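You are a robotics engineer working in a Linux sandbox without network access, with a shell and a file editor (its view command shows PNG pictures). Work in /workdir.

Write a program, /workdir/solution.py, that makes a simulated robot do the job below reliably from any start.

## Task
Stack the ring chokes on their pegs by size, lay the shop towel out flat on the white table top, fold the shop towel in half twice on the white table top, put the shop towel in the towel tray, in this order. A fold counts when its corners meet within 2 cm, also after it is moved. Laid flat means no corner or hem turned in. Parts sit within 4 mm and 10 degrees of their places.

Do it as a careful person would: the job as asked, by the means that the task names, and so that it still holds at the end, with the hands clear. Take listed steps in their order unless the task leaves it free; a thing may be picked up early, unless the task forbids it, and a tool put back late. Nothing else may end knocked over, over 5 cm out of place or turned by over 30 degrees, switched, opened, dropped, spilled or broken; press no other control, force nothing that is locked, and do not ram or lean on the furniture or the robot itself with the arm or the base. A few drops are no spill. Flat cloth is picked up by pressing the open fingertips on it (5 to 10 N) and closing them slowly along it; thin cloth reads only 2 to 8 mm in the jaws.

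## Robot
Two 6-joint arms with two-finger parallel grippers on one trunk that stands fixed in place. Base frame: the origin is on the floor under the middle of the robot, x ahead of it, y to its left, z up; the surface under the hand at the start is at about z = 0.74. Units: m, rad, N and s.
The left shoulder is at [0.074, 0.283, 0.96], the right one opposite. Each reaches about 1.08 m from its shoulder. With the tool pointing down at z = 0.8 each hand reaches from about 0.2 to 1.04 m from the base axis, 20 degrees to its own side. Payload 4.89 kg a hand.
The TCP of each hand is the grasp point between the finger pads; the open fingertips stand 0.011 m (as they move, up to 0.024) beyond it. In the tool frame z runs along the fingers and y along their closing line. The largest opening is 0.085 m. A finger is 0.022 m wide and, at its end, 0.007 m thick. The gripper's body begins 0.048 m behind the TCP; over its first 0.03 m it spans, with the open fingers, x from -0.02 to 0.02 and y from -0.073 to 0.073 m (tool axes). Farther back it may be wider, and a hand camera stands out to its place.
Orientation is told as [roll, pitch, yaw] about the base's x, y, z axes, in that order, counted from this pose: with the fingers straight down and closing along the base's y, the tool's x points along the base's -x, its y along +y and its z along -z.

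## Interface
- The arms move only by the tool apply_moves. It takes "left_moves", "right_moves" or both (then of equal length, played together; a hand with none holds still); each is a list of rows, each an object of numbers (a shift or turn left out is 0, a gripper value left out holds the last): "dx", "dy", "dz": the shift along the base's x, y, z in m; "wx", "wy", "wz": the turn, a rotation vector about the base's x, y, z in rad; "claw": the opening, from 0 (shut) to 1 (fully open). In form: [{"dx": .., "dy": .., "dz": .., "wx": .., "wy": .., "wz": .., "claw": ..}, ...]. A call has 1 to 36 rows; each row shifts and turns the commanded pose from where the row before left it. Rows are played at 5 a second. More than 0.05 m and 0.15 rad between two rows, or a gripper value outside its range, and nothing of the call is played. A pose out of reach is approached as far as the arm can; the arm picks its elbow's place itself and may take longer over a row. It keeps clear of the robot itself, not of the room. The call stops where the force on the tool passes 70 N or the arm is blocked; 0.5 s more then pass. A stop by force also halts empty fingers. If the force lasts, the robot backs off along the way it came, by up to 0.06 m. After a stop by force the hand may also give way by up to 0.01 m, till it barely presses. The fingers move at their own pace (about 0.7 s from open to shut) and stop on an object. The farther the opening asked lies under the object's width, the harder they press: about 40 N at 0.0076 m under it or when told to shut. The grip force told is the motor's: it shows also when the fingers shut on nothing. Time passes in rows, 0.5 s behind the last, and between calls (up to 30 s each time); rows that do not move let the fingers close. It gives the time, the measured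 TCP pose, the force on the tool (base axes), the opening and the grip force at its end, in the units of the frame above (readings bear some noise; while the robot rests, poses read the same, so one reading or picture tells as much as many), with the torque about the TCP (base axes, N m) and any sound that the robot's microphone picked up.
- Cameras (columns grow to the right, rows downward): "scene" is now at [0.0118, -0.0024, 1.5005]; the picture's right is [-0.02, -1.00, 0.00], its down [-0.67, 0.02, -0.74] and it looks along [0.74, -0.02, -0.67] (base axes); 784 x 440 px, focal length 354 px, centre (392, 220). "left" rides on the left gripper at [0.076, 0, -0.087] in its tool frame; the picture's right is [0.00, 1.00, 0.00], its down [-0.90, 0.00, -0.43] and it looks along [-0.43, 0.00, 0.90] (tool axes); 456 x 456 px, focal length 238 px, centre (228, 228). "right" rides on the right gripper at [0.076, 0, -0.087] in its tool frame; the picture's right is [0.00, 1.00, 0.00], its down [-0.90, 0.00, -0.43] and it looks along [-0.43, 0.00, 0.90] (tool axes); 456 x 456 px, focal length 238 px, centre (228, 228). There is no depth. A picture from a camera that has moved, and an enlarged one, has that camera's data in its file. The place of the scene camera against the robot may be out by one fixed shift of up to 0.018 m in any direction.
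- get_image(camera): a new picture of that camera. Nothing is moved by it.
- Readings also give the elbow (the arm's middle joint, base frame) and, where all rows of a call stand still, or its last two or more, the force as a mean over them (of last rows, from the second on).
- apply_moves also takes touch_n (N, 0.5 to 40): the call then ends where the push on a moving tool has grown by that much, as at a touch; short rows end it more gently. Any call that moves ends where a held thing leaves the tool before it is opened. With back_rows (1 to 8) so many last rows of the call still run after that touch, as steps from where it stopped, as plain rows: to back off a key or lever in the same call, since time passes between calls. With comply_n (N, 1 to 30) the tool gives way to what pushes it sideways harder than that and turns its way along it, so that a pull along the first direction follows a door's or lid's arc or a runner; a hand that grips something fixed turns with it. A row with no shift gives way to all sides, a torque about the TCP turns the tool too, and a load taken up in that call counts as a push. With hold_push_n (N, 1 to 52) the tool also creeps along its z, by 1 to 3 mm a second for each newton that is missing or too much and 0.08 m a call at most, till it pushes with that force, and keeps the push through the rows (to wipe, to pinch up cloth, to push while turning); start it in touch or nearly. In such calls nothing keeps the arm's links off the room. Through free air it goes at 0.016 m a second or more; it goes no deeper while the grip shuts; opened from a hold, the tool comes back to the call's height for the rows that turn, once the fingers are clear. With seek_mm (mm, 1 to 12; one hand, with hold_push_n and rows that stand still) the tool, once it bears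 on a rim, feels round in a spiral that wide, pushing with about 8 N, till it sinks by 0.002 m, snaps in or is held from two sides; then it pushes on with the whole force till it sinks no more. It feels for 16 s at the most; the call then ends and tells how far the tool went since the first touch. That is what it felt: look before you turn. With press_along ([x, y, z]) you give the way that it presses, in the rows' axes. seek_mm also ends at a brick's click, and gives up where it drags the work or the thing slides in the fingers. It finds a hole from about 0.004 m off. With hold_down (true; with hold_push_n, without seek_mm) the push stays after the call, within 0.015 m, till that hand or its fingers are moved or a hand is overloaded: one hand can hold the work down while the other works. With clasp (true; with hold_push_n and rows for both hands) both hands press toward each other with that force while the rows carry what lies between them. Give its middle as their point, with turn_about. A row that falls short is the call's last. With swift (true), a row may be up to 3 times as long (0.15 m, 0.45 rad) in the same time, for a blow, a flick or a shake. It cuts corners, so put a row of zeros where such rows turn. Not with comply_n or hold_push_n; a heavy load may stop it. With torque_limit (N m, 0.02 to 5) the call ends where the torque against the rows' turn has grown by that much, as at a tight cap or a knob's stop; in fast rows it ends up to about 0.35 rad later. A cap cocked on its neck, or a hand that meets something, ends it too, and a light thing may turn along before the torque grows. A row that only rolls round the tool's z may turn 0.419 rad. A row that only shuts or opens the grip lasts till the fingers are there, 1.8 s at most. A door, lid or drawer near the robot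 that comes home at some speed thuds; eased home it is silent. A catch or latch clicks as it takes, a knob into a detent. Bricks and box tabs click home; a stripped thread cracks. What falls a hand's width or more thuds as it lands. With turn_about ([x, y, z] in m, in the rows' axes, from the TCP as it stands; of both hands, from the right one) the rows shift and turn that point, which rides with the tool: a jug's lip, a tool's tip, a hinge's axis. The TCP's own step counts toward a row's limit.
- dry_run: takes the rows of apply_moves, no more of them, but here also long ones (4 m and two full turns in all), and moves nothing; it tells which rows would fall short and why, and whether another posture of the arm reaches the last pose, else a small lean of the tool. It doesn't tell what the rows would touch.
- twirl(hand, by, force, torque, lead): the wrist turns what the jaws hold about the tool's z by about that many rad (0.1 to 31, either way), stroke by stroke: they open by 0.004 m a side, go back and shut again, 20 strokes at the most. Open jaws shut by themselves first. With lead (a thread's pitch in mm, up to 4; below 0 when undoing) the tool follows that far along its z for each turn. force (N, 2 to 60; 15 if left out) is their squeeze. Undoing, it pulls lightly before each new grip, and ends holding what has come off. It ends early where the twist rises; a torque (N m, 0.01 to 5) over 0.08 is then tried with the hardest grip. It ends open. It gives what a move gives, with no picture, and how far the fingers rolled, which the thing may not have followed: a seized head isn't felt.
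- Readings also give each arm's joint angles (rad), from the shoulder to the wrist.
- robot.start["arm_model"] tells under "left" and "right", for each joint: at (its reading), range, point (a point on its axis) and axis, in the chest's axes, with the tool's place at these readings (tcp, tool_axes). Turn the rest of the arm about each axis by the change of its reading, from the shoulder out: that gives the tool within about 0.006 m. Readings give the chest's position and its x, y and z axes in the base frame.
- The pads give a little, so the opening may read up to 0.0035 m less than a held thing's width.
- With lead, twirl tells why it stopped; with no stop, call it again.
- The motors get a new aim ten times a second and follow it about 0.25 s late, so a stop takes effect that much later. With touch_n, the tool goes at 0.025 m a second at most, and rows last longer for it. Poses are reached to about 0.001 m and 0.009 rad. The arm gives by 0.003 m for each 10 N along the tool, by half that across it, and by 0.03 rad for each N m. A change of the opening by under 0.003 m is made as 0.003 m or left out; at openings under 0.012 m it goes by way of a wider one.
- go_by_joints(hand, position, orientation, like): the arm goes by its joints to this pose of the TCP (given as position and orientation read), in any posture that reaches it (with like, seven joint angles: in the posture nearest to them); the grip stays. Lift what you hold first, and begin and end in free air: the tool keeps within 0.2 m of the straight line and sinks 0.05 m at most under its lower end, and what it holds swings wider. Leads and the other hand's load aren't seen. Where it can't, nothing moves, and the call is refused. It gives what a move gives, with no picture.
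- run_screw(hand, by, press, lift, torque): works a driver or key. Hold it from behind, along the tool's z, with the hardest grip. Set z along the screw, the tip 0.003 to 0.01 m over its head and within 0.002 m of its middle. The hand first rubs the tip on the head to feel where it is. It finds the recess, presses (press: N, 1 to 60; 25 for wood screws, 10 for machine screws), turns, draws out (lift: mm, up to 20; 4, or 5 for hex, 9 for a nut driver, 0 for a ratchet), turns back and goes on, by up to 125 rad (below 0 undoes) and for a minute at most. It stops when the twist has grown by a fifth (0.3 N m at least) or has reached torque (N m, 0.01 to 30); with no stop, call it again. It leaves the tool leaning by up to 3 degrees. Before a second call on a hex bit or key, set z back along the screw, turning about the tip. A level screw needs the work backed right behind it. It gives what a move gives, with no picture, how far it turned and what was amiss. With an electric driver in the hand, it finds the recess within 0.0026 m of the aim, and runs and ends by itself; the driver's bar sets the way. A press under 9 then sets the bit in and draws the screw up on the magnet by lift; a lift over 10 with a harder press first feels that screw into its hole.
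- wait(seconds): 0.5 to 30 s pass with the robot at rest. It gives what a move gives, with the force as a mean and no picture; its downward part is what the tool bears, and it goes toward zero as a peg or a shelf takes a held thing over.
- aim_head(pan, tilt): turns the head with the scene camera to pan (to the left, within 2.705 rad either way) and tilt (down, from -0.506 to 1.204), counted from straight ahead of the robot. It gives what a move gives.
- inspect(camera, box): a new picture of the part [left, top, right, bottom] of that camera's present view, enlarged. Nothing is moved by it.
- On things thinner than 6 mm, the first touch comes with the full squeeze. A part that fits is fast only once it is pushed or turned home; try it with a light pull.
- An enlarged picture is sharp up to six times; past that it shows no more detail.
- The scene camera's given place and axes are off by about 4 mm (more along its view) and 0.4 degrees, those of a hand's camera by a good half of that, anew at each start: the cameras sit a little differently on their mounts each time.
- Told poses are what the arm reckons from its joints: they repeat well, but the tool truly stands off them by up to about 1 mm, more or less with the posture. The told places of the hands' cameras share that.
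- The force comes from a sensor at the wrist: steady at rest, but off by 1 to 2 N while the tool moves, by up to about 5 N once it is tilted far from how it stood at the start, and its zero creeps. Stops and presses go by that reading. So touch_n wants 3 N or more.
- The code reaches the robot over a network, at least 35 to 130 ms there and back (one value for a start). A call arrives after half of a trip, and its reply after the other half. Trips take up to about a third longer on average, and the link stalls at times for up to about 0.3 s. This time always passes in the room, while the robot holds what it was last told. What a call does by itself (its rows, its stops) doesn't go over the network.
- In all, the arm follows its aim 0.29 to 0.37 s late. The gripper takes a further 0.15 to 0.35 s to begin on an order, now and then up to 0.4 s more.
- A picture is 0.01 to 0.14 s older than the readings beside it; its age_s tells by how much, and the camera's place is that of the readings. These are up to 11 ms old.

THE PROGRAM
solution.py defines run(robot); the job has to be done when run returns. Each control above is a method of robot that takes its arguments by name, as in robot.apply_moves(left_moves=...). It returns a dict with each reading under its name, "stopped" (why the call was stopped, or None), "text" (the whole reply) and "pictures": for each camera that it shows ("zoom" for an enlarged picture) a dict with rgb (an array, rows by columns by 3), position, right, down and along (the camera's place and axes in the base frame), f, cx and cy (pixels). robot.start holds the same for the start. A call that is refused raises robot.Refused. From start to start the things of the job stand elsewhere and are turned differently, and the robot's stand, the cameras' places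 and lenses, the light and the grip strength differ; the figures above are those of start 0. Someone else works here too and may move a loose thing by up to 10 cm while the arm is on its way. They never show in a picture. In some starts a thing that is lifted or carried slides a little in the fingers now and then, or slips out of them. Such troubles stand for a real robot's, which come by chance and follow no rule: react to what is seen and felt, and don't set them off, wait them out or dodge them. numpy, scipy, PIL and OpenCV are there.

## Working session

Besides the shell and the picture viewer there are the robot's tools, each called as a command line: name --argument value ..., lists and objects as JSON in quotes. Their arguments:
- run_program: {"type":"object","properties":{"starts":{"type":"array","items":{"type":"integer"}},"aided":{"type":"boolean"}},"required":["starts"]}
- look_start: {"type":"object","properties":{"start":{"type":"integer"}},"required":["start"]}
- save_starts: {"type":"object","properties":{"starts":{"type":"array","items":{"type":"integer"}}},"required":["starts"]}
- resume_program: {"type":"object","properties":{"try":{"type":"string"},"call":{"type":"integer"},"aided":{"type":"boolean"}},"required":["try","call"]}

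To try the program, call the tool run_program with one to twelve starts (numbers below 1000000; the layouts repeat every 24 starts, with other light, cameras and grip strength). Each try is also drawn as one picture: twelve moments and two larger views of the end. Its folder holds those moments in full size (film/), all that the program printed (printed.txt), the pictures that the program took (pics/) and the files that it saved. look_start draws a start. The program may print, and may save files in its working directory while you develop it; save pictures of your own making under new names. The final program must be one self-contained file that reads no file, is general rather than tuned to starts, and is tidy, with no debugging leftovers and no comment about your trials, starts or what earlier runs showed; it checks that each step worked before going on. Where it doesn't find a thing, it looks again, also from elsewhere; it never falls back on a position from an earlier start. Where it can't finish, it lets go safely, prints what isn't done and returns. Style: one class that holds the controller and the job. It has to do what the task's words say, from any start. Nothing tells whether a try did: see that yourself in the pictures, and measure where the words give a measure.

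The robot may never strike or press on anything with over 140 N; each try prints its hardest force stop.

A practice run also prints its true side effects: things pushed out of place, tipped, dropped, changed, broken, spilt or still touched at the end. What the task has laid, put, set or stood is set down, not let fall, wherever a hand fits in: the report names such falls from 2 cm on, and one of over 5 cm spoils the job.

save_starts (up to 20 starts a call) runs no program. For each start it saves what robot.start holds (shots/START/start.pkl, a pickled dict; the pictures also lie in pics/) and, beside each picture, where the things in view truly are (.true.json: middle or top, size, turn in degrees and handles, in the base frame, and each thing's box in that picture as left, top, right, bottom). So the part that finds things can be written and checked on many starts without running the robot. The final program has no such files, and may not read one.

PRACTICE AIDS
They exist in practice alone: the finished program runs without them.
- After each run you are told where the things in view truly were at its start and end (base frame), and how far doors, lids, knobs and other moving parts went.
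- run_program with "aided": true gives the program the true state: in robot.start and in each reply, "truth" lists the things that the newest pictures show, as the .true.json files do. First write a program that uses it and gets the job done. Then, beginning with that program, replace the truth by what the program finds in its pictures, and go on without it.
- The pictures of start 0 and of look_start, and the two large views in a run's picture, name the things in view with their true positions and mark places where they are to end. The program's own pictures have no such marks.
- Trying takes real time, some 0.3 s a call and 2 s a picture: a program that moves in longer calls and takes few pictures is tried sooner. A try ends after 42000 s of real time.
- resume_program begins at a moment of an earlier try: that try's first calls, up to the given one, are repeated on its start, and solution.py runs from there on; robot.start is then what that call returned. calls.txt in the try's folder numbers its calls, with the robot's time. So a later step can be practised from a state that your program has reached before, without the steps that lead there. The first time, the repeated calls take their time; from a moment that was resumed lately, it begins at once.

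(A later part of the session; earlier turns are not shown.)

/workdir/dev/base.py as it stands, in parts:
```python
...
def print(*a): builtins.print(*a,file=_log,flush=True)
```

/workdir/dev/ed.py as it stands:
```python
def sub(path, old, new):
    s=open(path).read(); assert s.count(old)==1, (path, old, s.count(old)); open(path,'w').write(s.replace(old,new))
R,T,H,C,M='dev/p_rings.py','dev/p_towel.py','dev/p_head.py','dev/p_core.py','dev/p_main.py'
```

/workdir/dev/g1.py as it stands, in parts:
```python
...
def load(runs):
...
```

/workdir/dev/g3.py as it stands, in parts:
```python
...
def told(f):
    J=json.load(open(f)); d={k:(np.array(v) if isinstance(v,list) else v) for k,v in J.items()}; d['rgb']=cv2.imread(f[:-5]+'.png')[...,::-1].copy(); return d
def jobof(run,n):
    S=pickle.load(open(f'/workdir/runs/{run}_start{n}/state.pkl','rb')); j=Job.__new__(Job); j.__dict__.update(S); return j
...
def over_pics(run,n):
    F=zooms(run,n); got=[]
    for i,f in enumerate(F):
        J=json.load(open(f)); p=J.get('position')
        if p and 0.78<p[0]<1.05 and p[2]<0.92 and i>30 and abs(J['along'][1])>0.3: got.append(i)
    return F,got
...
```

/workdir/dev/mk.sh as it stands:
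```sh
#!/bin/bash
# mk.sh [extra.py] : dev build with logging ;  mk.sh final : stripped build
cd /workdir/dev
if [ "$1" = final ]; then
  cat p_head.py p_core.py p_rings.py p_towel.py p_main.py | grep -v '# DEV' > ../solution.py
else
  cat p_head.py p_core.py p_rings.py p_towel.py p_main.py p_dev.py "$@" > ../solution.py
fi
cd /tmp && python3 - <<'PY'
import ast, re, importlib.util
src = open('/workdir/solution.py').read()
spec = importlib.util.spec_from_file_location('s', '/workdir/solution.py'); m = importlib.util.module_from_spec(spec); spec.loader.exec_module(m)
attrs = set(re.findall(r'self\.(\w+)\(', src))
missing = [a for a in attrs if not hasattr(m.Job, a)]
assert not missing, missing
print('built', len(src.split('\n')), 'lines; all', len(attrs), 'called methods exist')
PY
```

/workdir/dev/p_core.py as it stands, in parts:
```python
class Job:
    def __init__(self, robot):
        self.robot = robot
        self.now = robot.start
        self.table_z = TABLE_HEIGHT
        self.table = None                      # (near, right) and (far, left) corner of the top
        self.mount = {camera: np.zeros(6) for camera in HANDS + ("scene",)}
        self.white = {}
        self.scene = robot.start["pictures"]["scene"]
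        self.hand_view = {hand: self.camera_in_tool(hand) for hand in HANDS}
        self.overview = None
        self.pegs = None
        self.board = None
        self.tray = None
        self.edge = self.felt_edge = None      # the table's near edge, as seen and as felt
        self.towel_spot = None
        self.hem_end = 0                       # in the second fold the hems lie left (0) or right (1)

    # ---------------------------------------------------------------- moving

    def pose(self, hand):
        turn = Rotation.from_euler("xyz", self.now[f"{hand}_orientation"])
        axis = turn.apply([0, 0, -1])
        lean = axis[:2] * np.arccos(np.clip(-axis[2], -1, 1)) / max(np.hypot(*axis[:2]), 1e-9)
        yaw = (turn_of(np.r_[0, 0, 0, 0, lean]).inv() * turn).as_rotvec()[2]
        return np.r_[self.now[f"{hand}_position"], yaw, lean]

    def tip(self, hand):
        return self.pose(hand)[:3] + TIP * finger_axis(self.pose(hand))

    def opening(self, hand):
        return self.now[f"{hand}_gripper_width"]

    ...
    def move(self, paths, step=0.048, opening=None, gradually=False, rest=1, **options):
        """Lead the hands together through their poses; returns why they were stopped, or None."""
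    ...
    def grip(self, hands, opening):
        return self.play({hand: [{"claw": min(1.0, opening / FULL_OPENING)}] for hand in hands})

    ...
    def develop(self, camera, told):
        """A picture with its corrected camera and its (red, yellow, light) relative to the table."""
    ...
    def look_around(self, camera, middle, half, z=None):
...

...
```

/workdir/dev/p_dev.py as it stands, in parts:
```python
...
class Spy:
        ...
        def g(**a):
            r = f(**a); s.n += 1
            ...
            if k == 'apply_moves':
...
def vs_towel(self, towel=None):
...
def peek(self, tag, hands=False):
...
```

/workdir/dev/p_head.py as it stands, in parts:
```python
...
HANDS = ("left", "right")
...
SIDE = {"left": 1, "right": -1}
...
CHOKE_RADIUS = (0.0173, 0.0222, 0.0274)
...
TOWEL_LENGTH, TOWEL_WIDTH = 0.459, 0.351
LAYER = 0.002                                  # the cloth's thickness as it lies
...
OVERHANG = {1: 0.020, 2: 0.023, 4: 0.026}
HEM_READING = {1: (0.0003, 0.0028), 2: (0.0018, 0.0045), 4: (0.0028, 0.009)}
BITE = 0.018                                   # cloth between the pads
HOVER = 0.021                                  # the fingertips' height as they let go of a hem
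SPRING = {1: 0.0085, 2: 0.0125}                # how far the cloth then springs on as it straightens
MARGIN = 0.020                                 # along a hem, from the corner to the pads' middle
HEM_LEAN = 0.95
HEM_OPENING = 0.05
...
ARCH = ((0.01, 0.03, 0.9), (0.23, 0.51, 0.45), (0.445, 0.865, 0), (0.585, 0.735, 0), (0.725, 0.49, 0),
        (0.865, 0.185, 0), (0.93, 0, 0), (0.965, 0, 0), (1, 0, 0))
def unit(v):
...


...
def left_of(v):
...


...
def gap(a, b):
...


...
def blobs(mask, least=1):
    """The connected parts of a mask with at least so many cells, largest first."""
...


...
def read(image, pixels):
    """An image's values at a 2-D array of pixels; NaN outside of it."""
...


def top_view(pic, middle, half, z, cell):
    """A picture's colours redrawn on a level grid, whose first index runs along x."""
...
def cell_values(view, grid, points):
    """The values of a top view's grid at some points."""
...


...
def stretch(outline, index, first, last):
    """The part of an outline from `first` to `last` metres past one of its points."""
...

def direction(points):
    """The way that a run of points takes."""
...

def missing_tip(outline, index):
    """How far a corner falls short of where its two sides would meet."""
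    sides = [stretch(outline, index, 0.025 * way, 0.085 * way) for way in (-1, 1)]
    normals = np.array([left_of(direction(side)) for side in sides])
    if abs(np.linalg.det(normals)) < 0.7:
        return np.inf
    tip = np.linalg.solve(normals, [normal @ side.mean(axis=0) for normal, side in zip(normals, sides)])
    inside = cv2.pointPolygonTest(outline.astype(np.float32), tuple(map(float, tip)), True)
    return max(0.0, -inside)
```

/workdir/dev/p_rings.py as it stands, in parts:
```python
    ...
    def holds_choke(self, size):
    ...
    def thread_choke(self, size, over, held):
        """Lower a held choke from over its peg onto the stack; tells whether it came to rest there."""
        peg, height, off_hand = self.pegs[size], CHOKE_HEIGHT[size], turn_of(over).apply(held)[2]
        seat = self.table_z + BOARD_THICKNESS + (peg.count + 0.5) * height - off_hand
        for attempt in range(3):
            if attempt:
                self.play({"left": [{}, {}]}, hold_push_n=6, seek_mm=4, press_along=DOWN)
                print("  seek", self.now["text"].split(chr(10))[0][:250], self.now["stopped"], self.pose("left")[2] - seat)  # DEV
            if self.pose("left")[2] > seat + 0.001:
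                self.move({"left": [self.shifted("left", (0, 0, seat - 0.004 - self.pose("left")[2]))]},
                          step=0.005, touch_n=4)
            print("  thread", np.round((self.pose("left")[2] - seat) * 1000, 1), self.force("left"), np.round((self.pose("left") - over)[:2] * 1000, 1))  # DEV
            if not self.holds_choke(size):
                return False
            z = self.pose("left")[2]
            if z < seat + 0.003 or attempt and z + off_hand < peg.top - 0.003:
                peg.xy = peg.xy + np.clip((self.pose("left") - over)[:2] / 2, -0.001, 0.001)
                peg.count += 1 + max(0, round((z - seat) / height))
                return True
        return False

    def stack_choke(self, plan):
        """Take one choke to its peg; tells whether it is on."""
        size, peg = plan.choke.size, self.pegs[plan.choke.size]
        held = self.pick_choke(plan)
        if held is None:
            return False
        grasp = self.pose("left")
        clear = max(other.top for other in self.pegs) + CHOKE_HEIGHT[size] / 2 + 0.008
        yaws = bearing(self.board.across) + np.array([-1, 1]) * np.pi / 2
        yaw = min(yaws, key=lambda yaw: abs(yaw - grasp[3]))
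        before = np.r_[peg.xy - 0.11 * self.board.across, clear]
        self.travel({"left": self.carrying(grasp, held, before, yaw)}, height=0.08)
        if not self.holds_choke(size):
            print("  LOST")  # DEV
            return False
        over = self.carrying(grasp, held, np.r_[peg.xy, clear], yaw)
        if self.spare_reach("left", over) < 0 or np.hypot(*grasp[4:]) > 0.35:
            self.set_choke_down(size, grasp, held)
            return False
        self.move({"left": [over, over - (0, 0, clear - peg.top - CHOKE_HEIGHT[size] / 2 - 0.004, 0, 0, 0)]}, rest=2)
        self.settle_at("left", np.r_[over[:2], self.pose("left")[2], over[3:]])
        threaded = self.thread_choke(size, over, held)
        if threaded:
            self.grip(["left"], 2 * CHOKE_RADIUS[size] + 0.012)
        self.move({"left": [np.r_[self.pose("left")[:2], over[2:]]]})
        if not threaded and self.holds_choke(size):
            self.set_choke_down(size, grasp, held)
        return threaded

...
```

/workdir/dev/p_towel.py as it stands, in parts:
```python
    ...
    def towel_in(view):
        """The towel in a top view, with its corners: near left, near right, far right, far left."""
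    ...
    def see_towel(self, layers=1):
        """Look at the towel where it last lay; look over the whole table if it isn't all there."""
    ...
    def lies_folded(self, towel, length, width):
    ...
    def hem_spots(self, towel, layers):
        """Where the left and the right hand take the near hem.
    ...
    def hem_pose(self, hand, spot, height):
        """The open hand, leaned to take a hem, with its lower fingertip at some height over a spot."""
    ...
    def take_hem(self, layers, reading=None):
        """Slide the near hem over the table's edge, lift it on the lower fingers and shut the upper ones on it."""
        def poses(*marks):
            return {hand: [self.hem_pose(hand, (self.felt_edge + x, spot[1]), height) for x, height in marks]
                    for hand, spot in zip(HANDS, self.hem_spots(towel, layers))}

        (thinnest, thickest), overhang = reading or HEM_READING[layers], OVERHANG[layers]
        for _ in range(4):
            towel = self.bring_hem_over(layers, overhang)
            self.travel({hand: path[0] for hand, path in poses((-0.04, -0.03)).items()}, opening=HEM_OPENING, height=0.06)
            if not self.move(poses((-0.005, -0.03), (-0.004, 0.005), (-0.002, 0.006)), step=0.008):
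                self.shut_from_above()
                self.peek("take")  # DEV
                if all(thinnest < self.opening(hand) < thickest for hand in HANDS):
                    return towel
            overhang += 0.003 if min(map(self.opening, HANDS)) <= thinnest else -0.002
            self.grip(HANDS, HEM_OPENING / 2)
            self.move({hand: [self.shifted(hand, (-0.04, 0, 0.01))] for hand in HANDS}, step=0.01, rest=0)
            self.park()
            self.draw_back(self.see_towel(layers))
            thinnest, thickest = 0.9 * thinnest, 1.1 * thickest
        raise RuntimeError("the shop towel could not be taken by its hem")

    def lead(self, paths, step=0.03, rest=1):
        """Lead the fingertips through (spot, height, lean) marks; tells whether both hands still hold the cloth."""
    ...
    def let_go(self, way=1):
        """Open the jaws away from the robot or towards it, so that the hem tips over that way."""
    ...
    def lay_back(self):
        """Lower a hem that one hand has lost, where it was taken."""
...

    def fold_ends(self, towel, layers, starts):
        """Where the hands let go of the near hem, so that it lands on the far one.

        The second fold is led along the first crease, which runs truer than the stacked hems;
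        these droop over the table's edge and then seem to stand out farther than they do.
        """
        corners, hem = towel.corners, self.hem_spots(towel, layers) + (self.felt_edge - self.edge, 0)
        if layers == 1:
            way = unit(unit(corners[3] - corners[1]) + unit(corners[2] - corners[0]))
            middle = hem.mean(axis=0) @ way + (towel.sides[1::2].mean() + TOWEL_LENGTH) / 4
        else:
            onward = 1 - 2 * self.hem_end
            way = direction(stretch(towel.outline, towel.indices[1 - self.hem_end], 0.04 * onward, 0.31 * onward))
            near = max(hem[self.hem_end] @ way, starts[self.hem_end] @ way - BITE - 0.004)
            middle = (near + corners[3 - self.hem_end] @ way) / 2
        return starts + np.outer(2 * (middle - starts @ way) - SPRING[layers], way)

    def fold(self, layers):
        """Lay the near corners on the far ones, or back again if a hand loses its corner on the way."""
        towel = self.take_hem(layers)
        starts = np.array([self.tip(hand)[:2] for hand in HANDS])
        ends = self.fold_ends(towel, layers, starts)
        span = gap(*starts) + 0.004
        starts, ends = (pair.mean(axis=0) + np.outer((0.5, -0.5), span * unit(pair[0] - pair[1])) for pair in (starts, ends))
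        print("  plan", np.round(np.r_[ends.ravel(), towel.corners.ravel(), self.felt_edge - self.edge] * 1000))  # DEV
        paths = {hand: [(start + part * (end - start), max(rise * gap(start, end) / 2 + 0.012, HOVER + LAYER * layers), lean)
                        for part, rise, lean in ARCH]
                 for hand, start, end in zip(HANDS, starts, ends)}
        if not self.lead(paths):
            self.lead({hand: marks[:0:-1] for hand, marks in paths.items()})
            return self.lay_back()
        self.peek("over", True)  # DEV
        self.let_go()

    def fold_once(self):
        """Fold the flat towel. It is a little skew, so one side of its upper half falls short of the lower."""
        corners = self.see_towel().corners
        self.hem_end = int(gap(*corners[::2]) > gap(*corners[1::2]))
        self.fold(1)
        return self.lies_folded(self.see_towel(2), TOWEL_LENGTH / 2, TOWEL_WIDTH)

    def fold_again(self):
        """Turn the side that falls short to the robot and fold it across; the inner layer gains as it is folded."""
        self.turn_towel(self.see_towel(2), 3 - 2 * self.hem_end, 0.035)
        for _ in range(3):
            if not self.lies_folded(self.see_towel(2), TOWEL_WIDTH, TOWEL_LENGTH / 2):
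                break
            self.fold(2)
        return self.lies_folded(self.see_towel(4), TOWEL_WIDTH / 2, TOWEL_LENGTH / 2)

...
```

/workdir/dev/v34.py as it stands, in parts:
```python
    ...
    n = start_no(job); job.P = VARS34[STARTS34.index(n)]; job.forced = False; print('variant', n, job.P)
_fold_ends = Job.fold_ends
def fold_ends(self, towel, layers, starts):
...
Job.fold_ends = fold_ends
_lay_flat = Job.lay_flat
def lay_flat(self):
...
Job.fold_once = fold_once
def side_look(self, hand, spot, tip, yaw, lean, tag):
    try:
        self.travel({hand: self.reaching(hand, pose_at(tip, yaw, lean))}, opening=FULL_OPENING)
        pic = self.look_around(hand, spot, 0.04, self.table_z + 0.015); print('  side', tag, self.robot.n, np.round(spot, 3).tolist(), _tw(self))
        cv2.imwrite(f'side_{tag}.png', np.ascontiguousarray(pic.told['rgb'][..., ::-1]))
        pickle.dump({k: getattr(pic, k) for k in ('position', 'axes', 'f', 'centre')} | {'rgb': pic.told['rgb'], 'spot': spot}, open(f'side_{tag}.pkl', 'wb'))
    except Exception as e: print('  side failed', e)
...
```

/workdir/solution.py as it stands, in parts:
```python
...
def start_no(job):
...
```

```bash
cd /workdir; cp dev/p_towel.py dev/old_towel_r31.py; cp dev/p_rings.py dev/old_rings_r31.py; cp dev/p_head.py dev/old_head_r31.py
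PYTHONPATH=dev python3 - <<'EOF'
from ed import *
# 1. choke lost at the peg
sub(R, '''            if not self.holds_choke(size):
                return False
            z = self.pose("left")[2]
            if z < seat + 0.003 or attempt and z + off_hand < peg.top - 0.003:
''', '''            z = self.pose("left")[2]
            around_peg = z + off_hand < peg.top - 0.003
            if not self.holds_choke(size):
                peg.count += int(around_peg)
                return around_peg
            if z < seat + 0.003 or attempt and around_peg:
''')
sub(R, '''        threaded = self.thread_choke(size, over, held)
        if threaded:
            self.grip(["left"], 2 * CHOKE_RADIUS[size] + 0.012)
        self.move({"left": [np.r_[self.pose("left")[:2], over[2:]]]})
        if not threaded and self.holds_choke(size):
''', '''        threaded = self.holds_choke(size) and self.thread_choke(size, over, held)
        kept = not threaded and self.holds_choke(size)
        if not kept:                           # jaws that have lost a choke shut on the peg
            self.grip(["left"], 2 * CHOKE_RADIUS[size] + 0.012)
        self.move({"left": [np.r_[self.pose("left")[:2], over[2:]]]})
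        if kept and self.holds_choke(size):
''')
# 2. retries of a take
sub(T, '''            return {hand: [self.hem_pose(hand, (self.felt_edge + x, spot[1]), height) for x, height in marks]
                    for hand, spot in zip(HANDS, self.hem_spots(towel, layers))}

        (thinnest, thickest), overhang = reading or HEM_READING[layers], OVERHANG[layers]
        for _ in range(4):
''', '''            return {hand: [self.hem_pose(hand, (self.felt_edge + x, y), height) for x, height in marks]
                    for hand, y in zip(HANDS, self.hem_spots(towel, layers)[:, 1] + insets)}

        (thinnest, thickest), overhang, insets = reading or HEM_READING[layers], OVERHANG[layers], np.zeros(2)
        for _ in range(5):
''')
sub(T, '''            overhang += 0.003 if min(map(self.opening, HANDS)) <= thinnest else -0.002
''', '''            overhang += 0.003 if min(map(self.opening, HANDS)) <= thinnest else -0.002
            insets -= [0.008 * SIDE[hand] * (thickest < self.opening(hand) < 0.02) for hand in HANDS]
''')
sub(T, "0.9 * thinnest, 1.1 * thickest", "0.9 * thinnest, 1.2 * thickest")
sub(T, '''        """Slide the near hem over the table's edge, lift it on the lower fingers and shut the upper ones on it."""
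''', '''        """Slide the near hem over the table's edge, lift it on the lower fingers and shut the upper ones on it.

        A hand that reads too much has caught a bunched corner or a crease, and tries again farther in.
        """
''')
# 3. closed loop of the first fold, 4. bow
sub(H, '''def missing_tip(outline, index):''', '''def side_lines(corners):
    """The near and far ends of two lines that run a little inside a towel's left and right hem."""
    inward = 0.035 * unit(corners[1] - corners[0])
    return (corners[0] + inward, corners[3] + inward), (corners[1] - inward, corners[2] - inward)


def stripe_at(view, start, end, guess):
    """How far along a line it crosses the pale stripe nearest to a guess; NaN if none is near."""
    way, run = unit(end - start), guess + np.arange(-0.05, 0.05, 0.001)
    band = start + np.outer(run, way)[:, None] + np.outer(np.linspace(-0.01, 0.01, 11), left_of(way))
    red = cell_values(view, np.nan_to_num(view.colours[..., 0]), band).mean(axis=1)
    stripes = [run[pale].mean() for pale in blobs(red < 0.6 * np.median(red), 3)
               if pale.sum() < 16 and not (pale[0] or pale[-1])]
    return min(stripes, key=lambda stripe: abs(stripe - guess), default=np.nan)


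def missing_tip(outline, index):''')
sub(H, '''SPRING = {1: 0.0085, 2: 0.0125}                # how far the cloth then springs on as it straightens
''', '''SPRING = {1: 0.0085, 2: 0.0125}                # how far the cloth then springs on as it straightens
LAST_PULL = 0.012                              # the first fold stops so far short; the rest is led by sight
''')
sub(H, '''        self.hem_end = 0                       # in the second fold the hems lie left (0) or right (1)
''', '''        self.hem_end = 0                       # in the second fold the hems lie left (0) or right (1)
        self.bow = 0.0                         # how far the long hems bulge towards the side that falls short
''')
old = open(T).read()
a = old.index('    def fold_ends('); b = old.index('    def fold_again(')
new = '''    def fold_ends(self, towel, layers, starts):
        """Where the hands let go of the near hem, so that it lands on the far one.

        The second fold is led along the first crease, which runs truer than the stacked hems;
        these droop over the table's edge and then seem to stand out farther than they do.
        Where the long hems bow, the crease needs another length of the way than the corners.
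        """
        corners, hem = towel.corners, self.hem_spots(towel, layers) + (self.felt_edge - self.edge, 0)
        if layers == 1:
            way = unit(unit(corners[3] - corners[1]) + unit(corners[2] - corners[0]))
            middle = hem.mean(axis=0) @ way + (towel.sides[1::2].mean() + TOWEL_LENGTH) / 4
            short = LAST_PULL
        else:
            onward = 1 - 2 * self.hem_end
            way = direction(stretch(towel.outline, towel.indices[1 - self.hem_end], 0.04 * onward, 0.31 * onward))
            near = max(hem[self.hem_end] @ way, starts[self.hem_end] @ way - BITE - 0.004)
            middle = (near + corners[3 - self.hem_end] @ way) / 2
            short = (2 * self.bow - 0.005) * np.roll((-0.3, 0.9), self.hem_end)
        return starts + np.outer(2 * (middle - starts @ way) - SPRING[layers] - short, way)

    def way_to_go(self, flat, towel):
        """How much farther the held hem has to be drawn: a stripe must lie as far from the far hem as from it."""
        view = top_view(self.look_around("scene", towel.middle, 0.31), towel.middle, 0.31, self.table_z + 2 * LAYER, 0.001)
        ways = []
        for line, (near, far) in zip(side_lines(flat.corners), side_lines(towel.corners)):
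            from_hem = stripe_at(flat.view, *line, 0.3 * TOWEL_LENGTH)
            if np.isfinite(from_hem):
                ways.append(stripe_at(view, far, near, from_hem + LAST_PULL) - from_hem - 0.004)
        print("  to go", np.round(np.array(ways) * 1000, 1), self.vs_towel())  # DEV
        return np.clip(np.mean(ways), 0, 0.035) if len(ways) == 2 and np.ptp(ways) < 0.03 else LAST_PULL

    def fold(self, layers, flat=None):
        """Lay the near corners on the far ones, or back again if a hand loses its corner on the way."""
        towel = self.take_hem(layers)
        starts = np.array([self.tip(hand)[:2] for hand in HANDS])
        ends = self.fold_ends(towel, layers, starts)
        span, low = gap(*starts) + 0.004, HOVER + LAYER * layers
        starts, ends = (pair.mean(axis=0) + np.outer((0.5, -0.5), span * unit(pair[0] - pair[1])) for pair in (starts, ends))
        print("  plan", np.round(np.r_[ends.ravel(), towel.corners.ravel(), self.felt_edge - self.edge] * 1000))  # DEV
        paths = {hand: [(start + part * (end - start), max(rise * gap(start, end) / 2 + 0.012, low), lean)
                        for part, rise, lean in ARCH]
                 for hand, start, end in zip(HANDS, starts, ends)}
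        if not self.lead(paths):
            self.lead({hand: marks[:0:-1] for hand, marks in paths.items()})
            return self.lay_back()
        if flat:
            pull = self.way_to_go(flat, towel) * unit((ends - starts).sum(axis=0))
            self.lead({hand: [(end + pull, low, 0)] for hand, end in zip(HANDS, ends)}, step=0.008)
        self.peek("over", True)  # DEV
        self.let_go()

    def fold_once(self):
        """Fold the flat towel. It is a little skew, so one side of its upper half falls short of the lower."""
        flat = self.see_towel()
        self.hem_end = int(gap(*flat.corners[::2]) > gap(*flat.corners[1::2]))
        waist = np.mean([stretch(flat.outline, flat.indices[k], 0.215, 0.245) for k in (1, 3)], axis=(0, 1))
        self.bow = np.clip((waist - flat.corners.mean(axis=0))[1] * (1 - 2 * self.hem_end), -0.01, 0.01)
        print("  bow", self.hem_end, round(self.bow * 1000, 1))  # DEV
        self.fold(1, flat)
        return self.lies_folded(self.see_towel(2), TOWEL_LENGTH / 2, TOWEL_WIDTH)

'''
open(T,'w').write(old[:a] + new + old[b:])
EOF
cat > dev/g7.py <<'EOF'
from g3 import *
import os; os.chdir('/workdir'); import g1
np.set_printoptions(linewidth=220,precision=1,suppress=True)
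R={r['n']:r for r in g1.load(['034'])}; E=[]
for n,r in R.items():
    j=jobof('034',n); F,g=over_pics('034',n)
    flat,take,held,over=[j.develop('scene',told(F[g[0]+k])) for k in (-3,-2,-1,2)]
    mid=np.array([.82,-.06]); tv=lambda p,z:top_view(p,mid,.31,j.table_z+z,.001)
    tf,tt=Job.towel_in(tv(flat,.002)),Job.towel_in(tv(take,.002)); vo=tv(over,.004); w=[]
    for line,(near,far) in zip(side_lines(tf.corners),side_lines(tt.corners)):
        d=stripe_at(tf.view,*line,.3*TOWEL_LENGTH); w.append(stripe_at(vo,far,near,d+LAST_PULL)-d-.004)
    e=(r['near3']-r['far3'])[:,0]; E.append(e.mean()+np.mean(w)*1000); print(n,np.array(w)*1000,e,round(E[-1],1))
print(np.mean(E),np.std(E))
EOF
cat dev/off.py; bash dev/mk.sh; cd dev; python3 g7.py; cat t10.py
```

```text
import pickle, json, glob, numpy as np, cv2, types, sys
src=''.join(open(f'/workdir/dev/{p}.py').read() for p in('p_head','p_core','p_rings','p_towel','p_main') if glob.glob(f'/workdir/dev/{p}.py'))
exec(compile(src,'sol','exec'))
np.set_printoptions(precision=4,suppress=True,linewidth=160)
def told(f):
    c=json.load(open(f[:-4]+'.json')); c={k:(np.array(v) if isinstance(v,list) else v) for k,v in c.items()}; c['rgb']=cv2.imread(f)[...,::-1].copy(); return c
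def job(s):
    return Job(types.SimpleNamespace(start=pickle.load(open(f'/workdir/shots/{s%24}/start.pkl','rb'))))
built 1475 lines; all 96 called methods exist
4 [10.  0.] [-11.   3.] 1.0
6 [16.   3.5] [-15.   2.] 3.3
10 [ 3. -4.] [-3.  4.] 0.0
11 [8.5 0.5] [-7.  4.] 3.0
15 [ 5. -2.] [-2.  4.] 2.5
17 [ 3. 16.] [  1. -14.] 3.0
18 [ 8. 19.] [ -6. -23.] -1.0
19 [ 5. 14.] [ -5. -18.] -2.0
20 [ 7. 17.] [ -6. -20.] -1.0
21 [3. 7.] [-2. -9.] -0.5
22 [2. 9.] [  0. -10.] 0.5
23 [20.5 11. ] [-24.  -4.] 1.8
0.8750000000000632 1.7365554986812286
from mock import *
j=mkjob(); j.robot.verbose=len(sys.argv)>1; j.park(); j.tray=TRAY; j.edge=j.felt_edge=.59; j.robot.n=0; j.vs_tray=lambda:''
j.peek=lambda tag,*a:print('  ',tag,j.state(HANDS))
for h in HANDS: j.robot.st[h+'_grasp_force']=0
def seq(*T):
    T=list(T); j.see_towel=lambda *a:fake(T.pop(0))
def sh(x0,x1,y0,y1): return [(x0,y1),(x0,y0),(x1,y0+.016),(x1,y1+.016)]
seq(rect(.64,.96,-.25,0),rect(.64,.96,-.25,0),rect(.55,.89,-.25,0),rect(.6,.92,-.25,0),rect(.57,.89,-.25,0),rect(.64,.99,-.33,.1),rect(.61,1.03,-.25,.1),rect(.61,1.03,-.25,.1),rect(.57,1.0,-.25,.1),rect(.588,1.047,-.27,.08),rect(.6,1.058,-.25,.1)); print('F'); t=j.lay_flat()
seq(sh(.6,1.058,-.27,.08),sh(.6,1.058,-.27,.08),sh(.57,1.028,-.27,.08),rect(.80,1.031,-.25,.1)); print('fold1'); print(j.fold_once(), j.hem_end)
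HEM_READING[2]=HEM_READING[4]=(0,1)
P=rect(.74,.92,-.14,.09)
seq(rect(.80,1.031,-.25,.1),rect(.61,.96,-.14,.09),rect(.61,.96,-.14,.09),rect(.568,.926,-.14,.09),P,P); print('fold2'); print(j.fold_again())
def tray(y): return SimpleNamespace(middle=np.array([.795,y]),along=np.array([1.,0]),half=np.array([.151,.13]))
TT=[tray(-.535),tray(-.535),tray(-.215),tray(-.215),tray(-.215),tray(-.535)]; j.see_tray=lambda:TT.pop(0)
I=rect(.7,.88,-.33,-.1)
seq(P,rect(.61,.79,-.045,.185),rect(.565,.74,-.045,.185),I,I); print('tray'); print(j.put_in_tray())
print(j.now['t'])Traceback (most recent call last):
  File "<stdin>", line 71, in <module>
  File "/workdir/dev/ed.py", line 2, in sub
    s=open(path).read(); assert s.count(old)==1, (path, old, s.count(old)); open(path,'w').write(s.replace(old,new))
                                ^^^^^^^^^^^^^^^
AssertionError: ('dev/p_head.py', '        self.hem_end = 0                       # in the second fold the hems lie left (0) or right (1)\n', 0)
```

```bash
cd /workdir; PYTHONPATH=dev python3 - <<'EOF'
from ed import *
sub(C, '''        self.hem_end = 0                       # in the second fold the hems lie left (0) or right (1)
''', '''        self.hem_end = 0                       # in the second fold the hems lie left (0) or right (1)
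        self.bow = 0.0                         # how far the long hems bulge towards the side that falls short
''')
old = open(T).read()
a = old.index('    def fold_ends('); b = old.index('    def fold_again(')
new = '''    def fold_ends(self, towel, layers, starts):
        """Where the hands let go of the near hem, so that it lands on the far one.

        The second fold is led along the first crease, which runs truer than the stacked hems;
        these droop over the table's edge and then seem to stand out farther than they do.
        Where the long hems bow, the crease needs another length of the way than the corners.
        """
        corners, hem = towel.corners, self.hem_spots(towel, layers) + (self.felt_edge - self.edge, 0)
        if layers == 1:
            way = unit(unit(corners[3] - corners[1]) + unit(corners[2] - corners[0]))
            middle = hem.mean(axis=0) @ way + (towel.sides[1::2].mean() + TOWEL_LENGTH) / 4
            short = LAST_PULL
        else:
            onward = 1 - 2 * self.hem_end
            way = direction(stretch(towel.outline, towel.indices[1 - self.hem_end], 0.04 * onward, 0.31 * onward))
            near = max(hem[self.hem_end] @ way, starts[self.hem_end] @ way - BITE - 0.004)
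            middle = (near + corners[3 - self.hem_end] @ way) / 2
            short = (2 * self.bow - 0.005) * np.roll((-0.3, 0.9), self.hem_end)
        return starts + np.outer(2 * (middle - starts @ way) - SPRING[layers] - short, way)

    def way_to_go(self, flat, towel):
        """How much farther the held hem has to be drawn: a stripe must lie as far from the far hem as from it."""
        view = top_view(self.look_around("scene", towel.middle, 0.31), towel.middle, 0.31, self.table_z + 2 * LAYER, 0.001)
        ways = []
        for line, (near, far) in zip(side_lines(flat.corners), side_lines(towel.corners)):
            from_hem = stripe_at(flat.view, *line, 0.3 * TOWEL_LENGTH)
            if np.isfinite(from_hem):
                ways.append(stripe_at(view, far, near, from_hem + LAST_PULL) - from_hem - 0.004)
        print("  to go", np.round(np.array(ways) * 1000, 1), self.vs_towel())  # DEV
        return np.clip(np.mean(ways), 0, 0.035) if len(ways) == 2 and np.ptp(ways) < 0.03 else LAST_PULL

    def fold(self, layers, flat=None):
        """Lay the near corners on the far ones, or back again if a hand loses its corner on the way."""
        towel = self.take_hem(layers)
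        starts = np.array([self.tip(hand)[:2] for hand in HANDS])
        ends = self.fold_ends(towel, layers, starts)
        span, low = gap(*starts) + 0.004, HOVER + LAYER * layers
        starts, ends = (pair.mean(axis=0) + np.outer((0.5, -0.5), span * unit(pair[0] - pair[1])) for pair in (starts, ends))
        print("  plan", np.round(np.r_[ends.ravel(), towel.corners.ravel(), self.felt_edge - self.edge] * 1000))  # DEV
        paths = {hand: [(start + part * (end - start), max(rise * gap(start, end) / 2 + 0.012, low), lean)
                        for part, rise, lean in ARCH]
                 for hand, start, end in zip(HANDS, starts, ends)}
        if not self.lead(paths):
            self.lead({hand: marks[:0:-1] for hand, marks in paths.items()})
            return self.lay_back()
        if flat:
            pull = self.way_to_go(flat, towel) * unit((ends - starts).sum(axis=0))
            self.lead({hand: [(end + pull, low, 0)] for hand, end in zip(HANDS, ends)}, step=0.008)
        self.peek("over", True)  # DEV
        self.let_go()

    def fold_once(self):
        """Fold the flat towel. It is a little skew, so one side of its upper half falls short of the lower."""
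        flat = self.see_towel()
        self.hem_end = int(gap(*flat.corners[::2]) > gap(*flat.corners[1::2]))
        waist = np.mean([stretch(flat.outline, flat.indices[k], 0.215, 0.245) for k in (1, 3)], axis=(0, 1))
        self.bow = np.clip((waist - flat.corners.mean(axis=0))[1] * (1 - 2 * self.hem_end), -0.01, 0.01)
        print("  bow", self.hem_end, round(self.bow * 1000, 1))  # DEV
        self.fold(1, flat)
        return self.lies_folded(self.see_towel(2), TOWEL_LENGTH / 2, TOWEL_WIDTH)

'''
open(T,'w').write(old[:a] + new + old[b:])
EOF
diff dev/old_rings_r31.py dev/p_rings.py; bash dev/mk.sh; cat dev/mock.py
```

```text
293,294d292
<             if not self.holds_choke(size):
<                 return False
296c294,298
<             if z < seat + 0.003 or attempt and z + off_hand < peg.top - 0.003:
---
>             around_peg = z + off_hand < peg.top - 0.003
>             if not self.holds_choke(size):
>                 peg.count += int(around_peg)
>                 return around_peg
>             if z < seat + 0.003 or attempt and around_peg:
323,324c325,327
<         threaded = self.thread_choke(size, over, held)
<         if threaded:
---
>         threaded = self.holds_choke(size) and self.thread_choke(size, over, held)
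>         kept = not threaded and self.holds_choke(size)
>         if not kept:                           # jaws that have lost a choke shut on the peg
327c330
<         if not threaded and self.holds_choke(size):
---
>         if kept and self.holds_choke(size):
built 1496 lines; all 97 called methods exist
# kinematic mock to shake out exceptions and signs
from off import *
import builtins
class Mock:
    class Refused(Exception): pass
    def __init__(s, n=0):
        s.start = pickle.load(open(f'/workdir/shots/{n}/start.pkl','rb')); s.st = {k:v for k,v in s.start.items() if k not in('pictures','arm_model')}; s.n=0; s.truth=None; s.verbose=True
    def apply_moves(s, **k):
        s.n+=1; st=dict(s.st); st['stopped']=None; st['text']=''
        L=[len(k[h+'_moves']) for h in HANDS if h+'_moves' in k]; assert len(set(L))==1 and 1<=L[0]<=36, L
        for h in HANDS:
            for r in k.get(h+'_moves',[]):
                d=np.array([r.get(a,0) for a in ROW_KEYS]); assert np.linalg.norm(d[:3])<=.05 and np.linalg.norm(d[3:])<=.15,d
                st[h+'_position']=np.array(st[h+'_position'])+d[:3]
                st[h+'_orientation']=(Rotation.from_rotvec(d[3:])*Rotation.from_euler('xyz',st[h+'_orientation'])).as_euler('xyz')
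                if 'claw' in r: assert 0<=r['claw']<=1; st[h+'_gripper_width']=max(.002,r['claw']*.085)
        sp=gap(st['left_position'][:2],st['right_position'][:2]); T=3.0*(sp>.3)*(sp<.5)
        st['left_force']=[0,-T,0]; st['right_force']=[0,T,0]
        st['t']+=L[0]*.2+.6; s.st=st; return st
def fake(corners):
    cell=.001; mid=np.mean(corners,axis=0); steps=np.arange(-310,311)*cell
    xy=np.stack(np.meshgrid(steps,steps,indexing='ij'),-1)+mid
    m=np.zeros(xy.shape[:2],np.uint8); cv2.fillPoly(m,[np.round((np.array(corners)-xy[0,0])/cell)[:,::-1].astype(np.int32)],1)
    col=np.zeros(xy.shape[:2]+(3,),np.float32); col[m>0]=(.6,.02,0)
    return Job.towel_in(SimpleNamespace(xy=xy,cell=cell,colours=col))
def rect(x0,x1,y0,y1): return [(x0,y1),(x0,y0),(x1,y0),(x1,y1)]
def mkjob(n=0):
    j=Job(Mock(n)); j.P={}; j.table=np.array([[.6,-.77],[1.18,.51]])
    j.board=SimpleNamespace(middle=np.array([.92,.235]),across=np.array([1.,0]),half=np.array([.04,.1]))
    j.vs_towel=j.vs_points=lambda *a:''
    j.state=lambda hs:' '.join(f"{h[0]}:{np.round(j.tip(h)*1000).astype(int).tolist()} yaw{j.pose(h)[3]:.2f} lean{np.round(j.pose(h)[4:],2)}" for h in hs)
    j.look_around=lambda *a,**k:None
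    mv=j.move
    def move(paths,**k):
        r=mv(paths,**k)
        if j.robot.verbose: print('     >',j.state(paths))
        return r
    j.move=move
    return j
TRAY=SimpleNamespace(middle=np.array([.795,-.535]),along=np.array([1.,0]),corners=np.array(rect(.64,.95,-.67,-.40)),half=np.array([.155,.135]))
```

```bash
cd /workdir/dev; sed -i 's/^j.peek=/j.way_to_go=lambda *a:.012\nj.peek=/' t10.py; python3 t10.py | cut -c1-200 | tail -42
python3 - <<'EOF'
s=open('v34.py').read()
a=s.index('_fold_ends = '); b=s.index('_lay_flat = '); c=s.index('def fold_once'); d=s.index('def side_look')
head='''
STARTS35 = (1, 5, 6, 9, 12, 16, 17, 18, 19, 20, 21, 23)
VARS35 = (0, 0, 0, 0, 0, 1, 1, 1, 1, 1, 1, 2)
def variant(job):
    n = start_no(job); job.P = (0, VARS35[STARTS35.index(n)]); job.forced = False; print('variant', n, job.P)
'''
open('v35.py','w').write(head+s[b:c]+s[d:])
EOF
cd ..; bash dev/mk.sh v35.py; tail -42 solution.py | head -16
```

```text
  ends [ 600.   59.  600. -249.] 
  press l:[635, 59, 745] yaw-1.57 lean[0. 0.] r:[635, -249, 745] yaw1.57 lean[-0. -0.] [np.float64(0.0), np.float64(0.0)]
  slid l:[605, 59, 745] yaw-1.57 lean[0. 0.] r:[605, -249, 745] yaw1.57 lean[-0. -0.] None
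  ends [ 570.   59.  570. -249.] 
   take l:[588, 59, 746] yaw-1.57 lean[0.95 0.  ] r:[588, -249, 746] yaw1.57 lean[ 0.95 -0.  ]
  plan [ 982.   70.  996. -242.  571.   79.  571. -270. 1027. -253. 1027.   95.    0.]
   over l:[994, 70, 765] yaw-1.57 lean[0.33 0.  ] r:[1008, -242, 764] yaw1.57 lean[ 0.18 -0.  ]
  folded [-2. -1. -2. -1.] 1.011 [1. 1. 1. 1.] 0  
True 0
fold2
  press l:[996, 65, 745] yaw-2.36 lean[ 0.31 -0.12] r:[836, -215, 745] yaw0.79 lean[ 0. -0.] [np.float64(0.0), np.float64(0.0)]
  slid l:[639, 51, 745] yaw-0.79 lean[ 0.31 -0.12] r:[920, -110, 745] yaw2.36 lean[0. 0.] None
  folded [-0. -3. -1. -3.] 1.006 [1. 1. 1. 1.] 0  
  ends [ 610.   69.  605. -120.] 
  press l:[647, 68, 745] yaw-1.58 lean[0. 0.] r:[642, -121, 745] yaw1.56 lean[0. 0.] [np.float64(0.0), np.float64(0.0)]
  slid l:[604, 69, 745] yaw-1.56 lean[0. 0.] r:[604, -120, 745] yaw1.58 lean[0. 0.] None
  ends [ 568.   69.  563. -120.] 
   take l:[588, 69, 746] yaw-1.57 lean[0.95 0.  ] r:[588, -120, 746] yaw1.57 lean[ 0.95 -0.  ]
  plan [ 891.   71.  897. -122.  569.   90.  569. -140.  925. -139.  925.   89.    0.]
   over l:[891, 71, 765] yaw-1.57 lean[0. 0.] r:[897, -122, 765] yaw1.57 lean[ 0. -0.]
  folded [  -0. -173.   -1. -173.] 0.519 [1. 1. 1. 1.] 0  
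  folded [-0.  2. -1.  2.] 1.038 [1. 1. 1. 1.] 0  
True
tray
  folded [-0.  2. -1.  2.] 1.038 [1. 1. 1. 1.] 0  
  press r:[830, -25, 732] yaw1.57 lean[0. 0.] [np.float64(0.0)]
  slid r:[700, 70, 732] yaw-1.57 lean[-0.  0.] None
  tray [ 795. -535.  151.  130.    0.] 
  tray [ 795. -215.  151.  130.    0.] 
  ends [614. 164. 610. -25.] 
  press l:[654, 163, 745] yaw-1.58 lean[0. 0.] r:[650, -26, 745] yaw1.56 lean[ 0. -0.] [np.float64(0.0), np.float64(0.0)]
  slid l:[604, 164, 745] yaw-1.56 lean[0. 0.] r:[604, -25, 745] yaw1.58 lean[ 0. -0.] None
  ends [568. 164. 564. -25.] 
   take l:[588, 164, 746] yaw-1.57 lean[ 0.95 -0.  ] r:[588, -25, 746] yaw1.57 lean[0.95 0.  ]
   hang l:[911, -119, 966] yaw-1.57 lean[0.57 0.  ] r:[911, -311, 965] yaw1.57 lean[ 0.3 -0. ]
   in l:[738, -119, 766] yaw-1.57 lean[0.75 0.  ] r:[738, -311, 766] yaw1.57 lean[ 0.75 -0.  ]
  within [-56. -15.]
  folded [-0.  2. -1.  2.] 1.038 [1. 1. 1. 1.] 0  
  tray [ 795. -215.  151.  130.    0.] 
  tray [ 795. -535.  151.  130.    0.] 
True
368.00000000000006
built 1530 lines; all 97 called methods exist
    M={0.68195853: 0, 0.55486599: 1, 0.61155852: 2, 0.57885576: 3, 0.56176049: 4, 0.55285867: 5, 0.5183513: 6, 0.54235302: 7, 0.67415687: 8, 0.64956822: 9, 0.63737033: 10, 0.57556285: 11, 0.69096143: 12, 0.61746569: 13, 0.67575349: 14, 0.57746182: 15, 0.55845132: 16, 0.55236207: 17, 0.59376589: 18, 0.53375754: 19, 0.52436469: 20, 0.60935282: 21, 0.51826973: 22, 0.5137521: 23}
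    s=job.robot.start; k=s['left_position'][0]+s['right_position'][0]*1e-4
    return M[min(M,key=lambda a:abs(a-k))]
def variant(job): pass
def run(robot):
    job = Job(Spy(robot)); variant(job); job.work()
    job.look_around('scene', (0.8, -0.45), 0.25); job.mark('END'); print(_tw(job))
    builtins.print(open('log.txt').read().split('\n')[-4][:200])

STARTS35 = (1, 5, 6, 9, 12, 16, 17, 18, 19, 20, 21, 23)
VARS35 = (0, 0, 0, 0, 0, 1, 1, 1, 1, 1, 1, 2)
def variant(job):
    n = start_no(job); job.P = (0, VARS35[STARTS35.index(n)]); job.forced = False; print('variant', n, job.P)
_lay_flat = Job.lay_flat
def lay_flat(self):
    _lay_flat(self)
```

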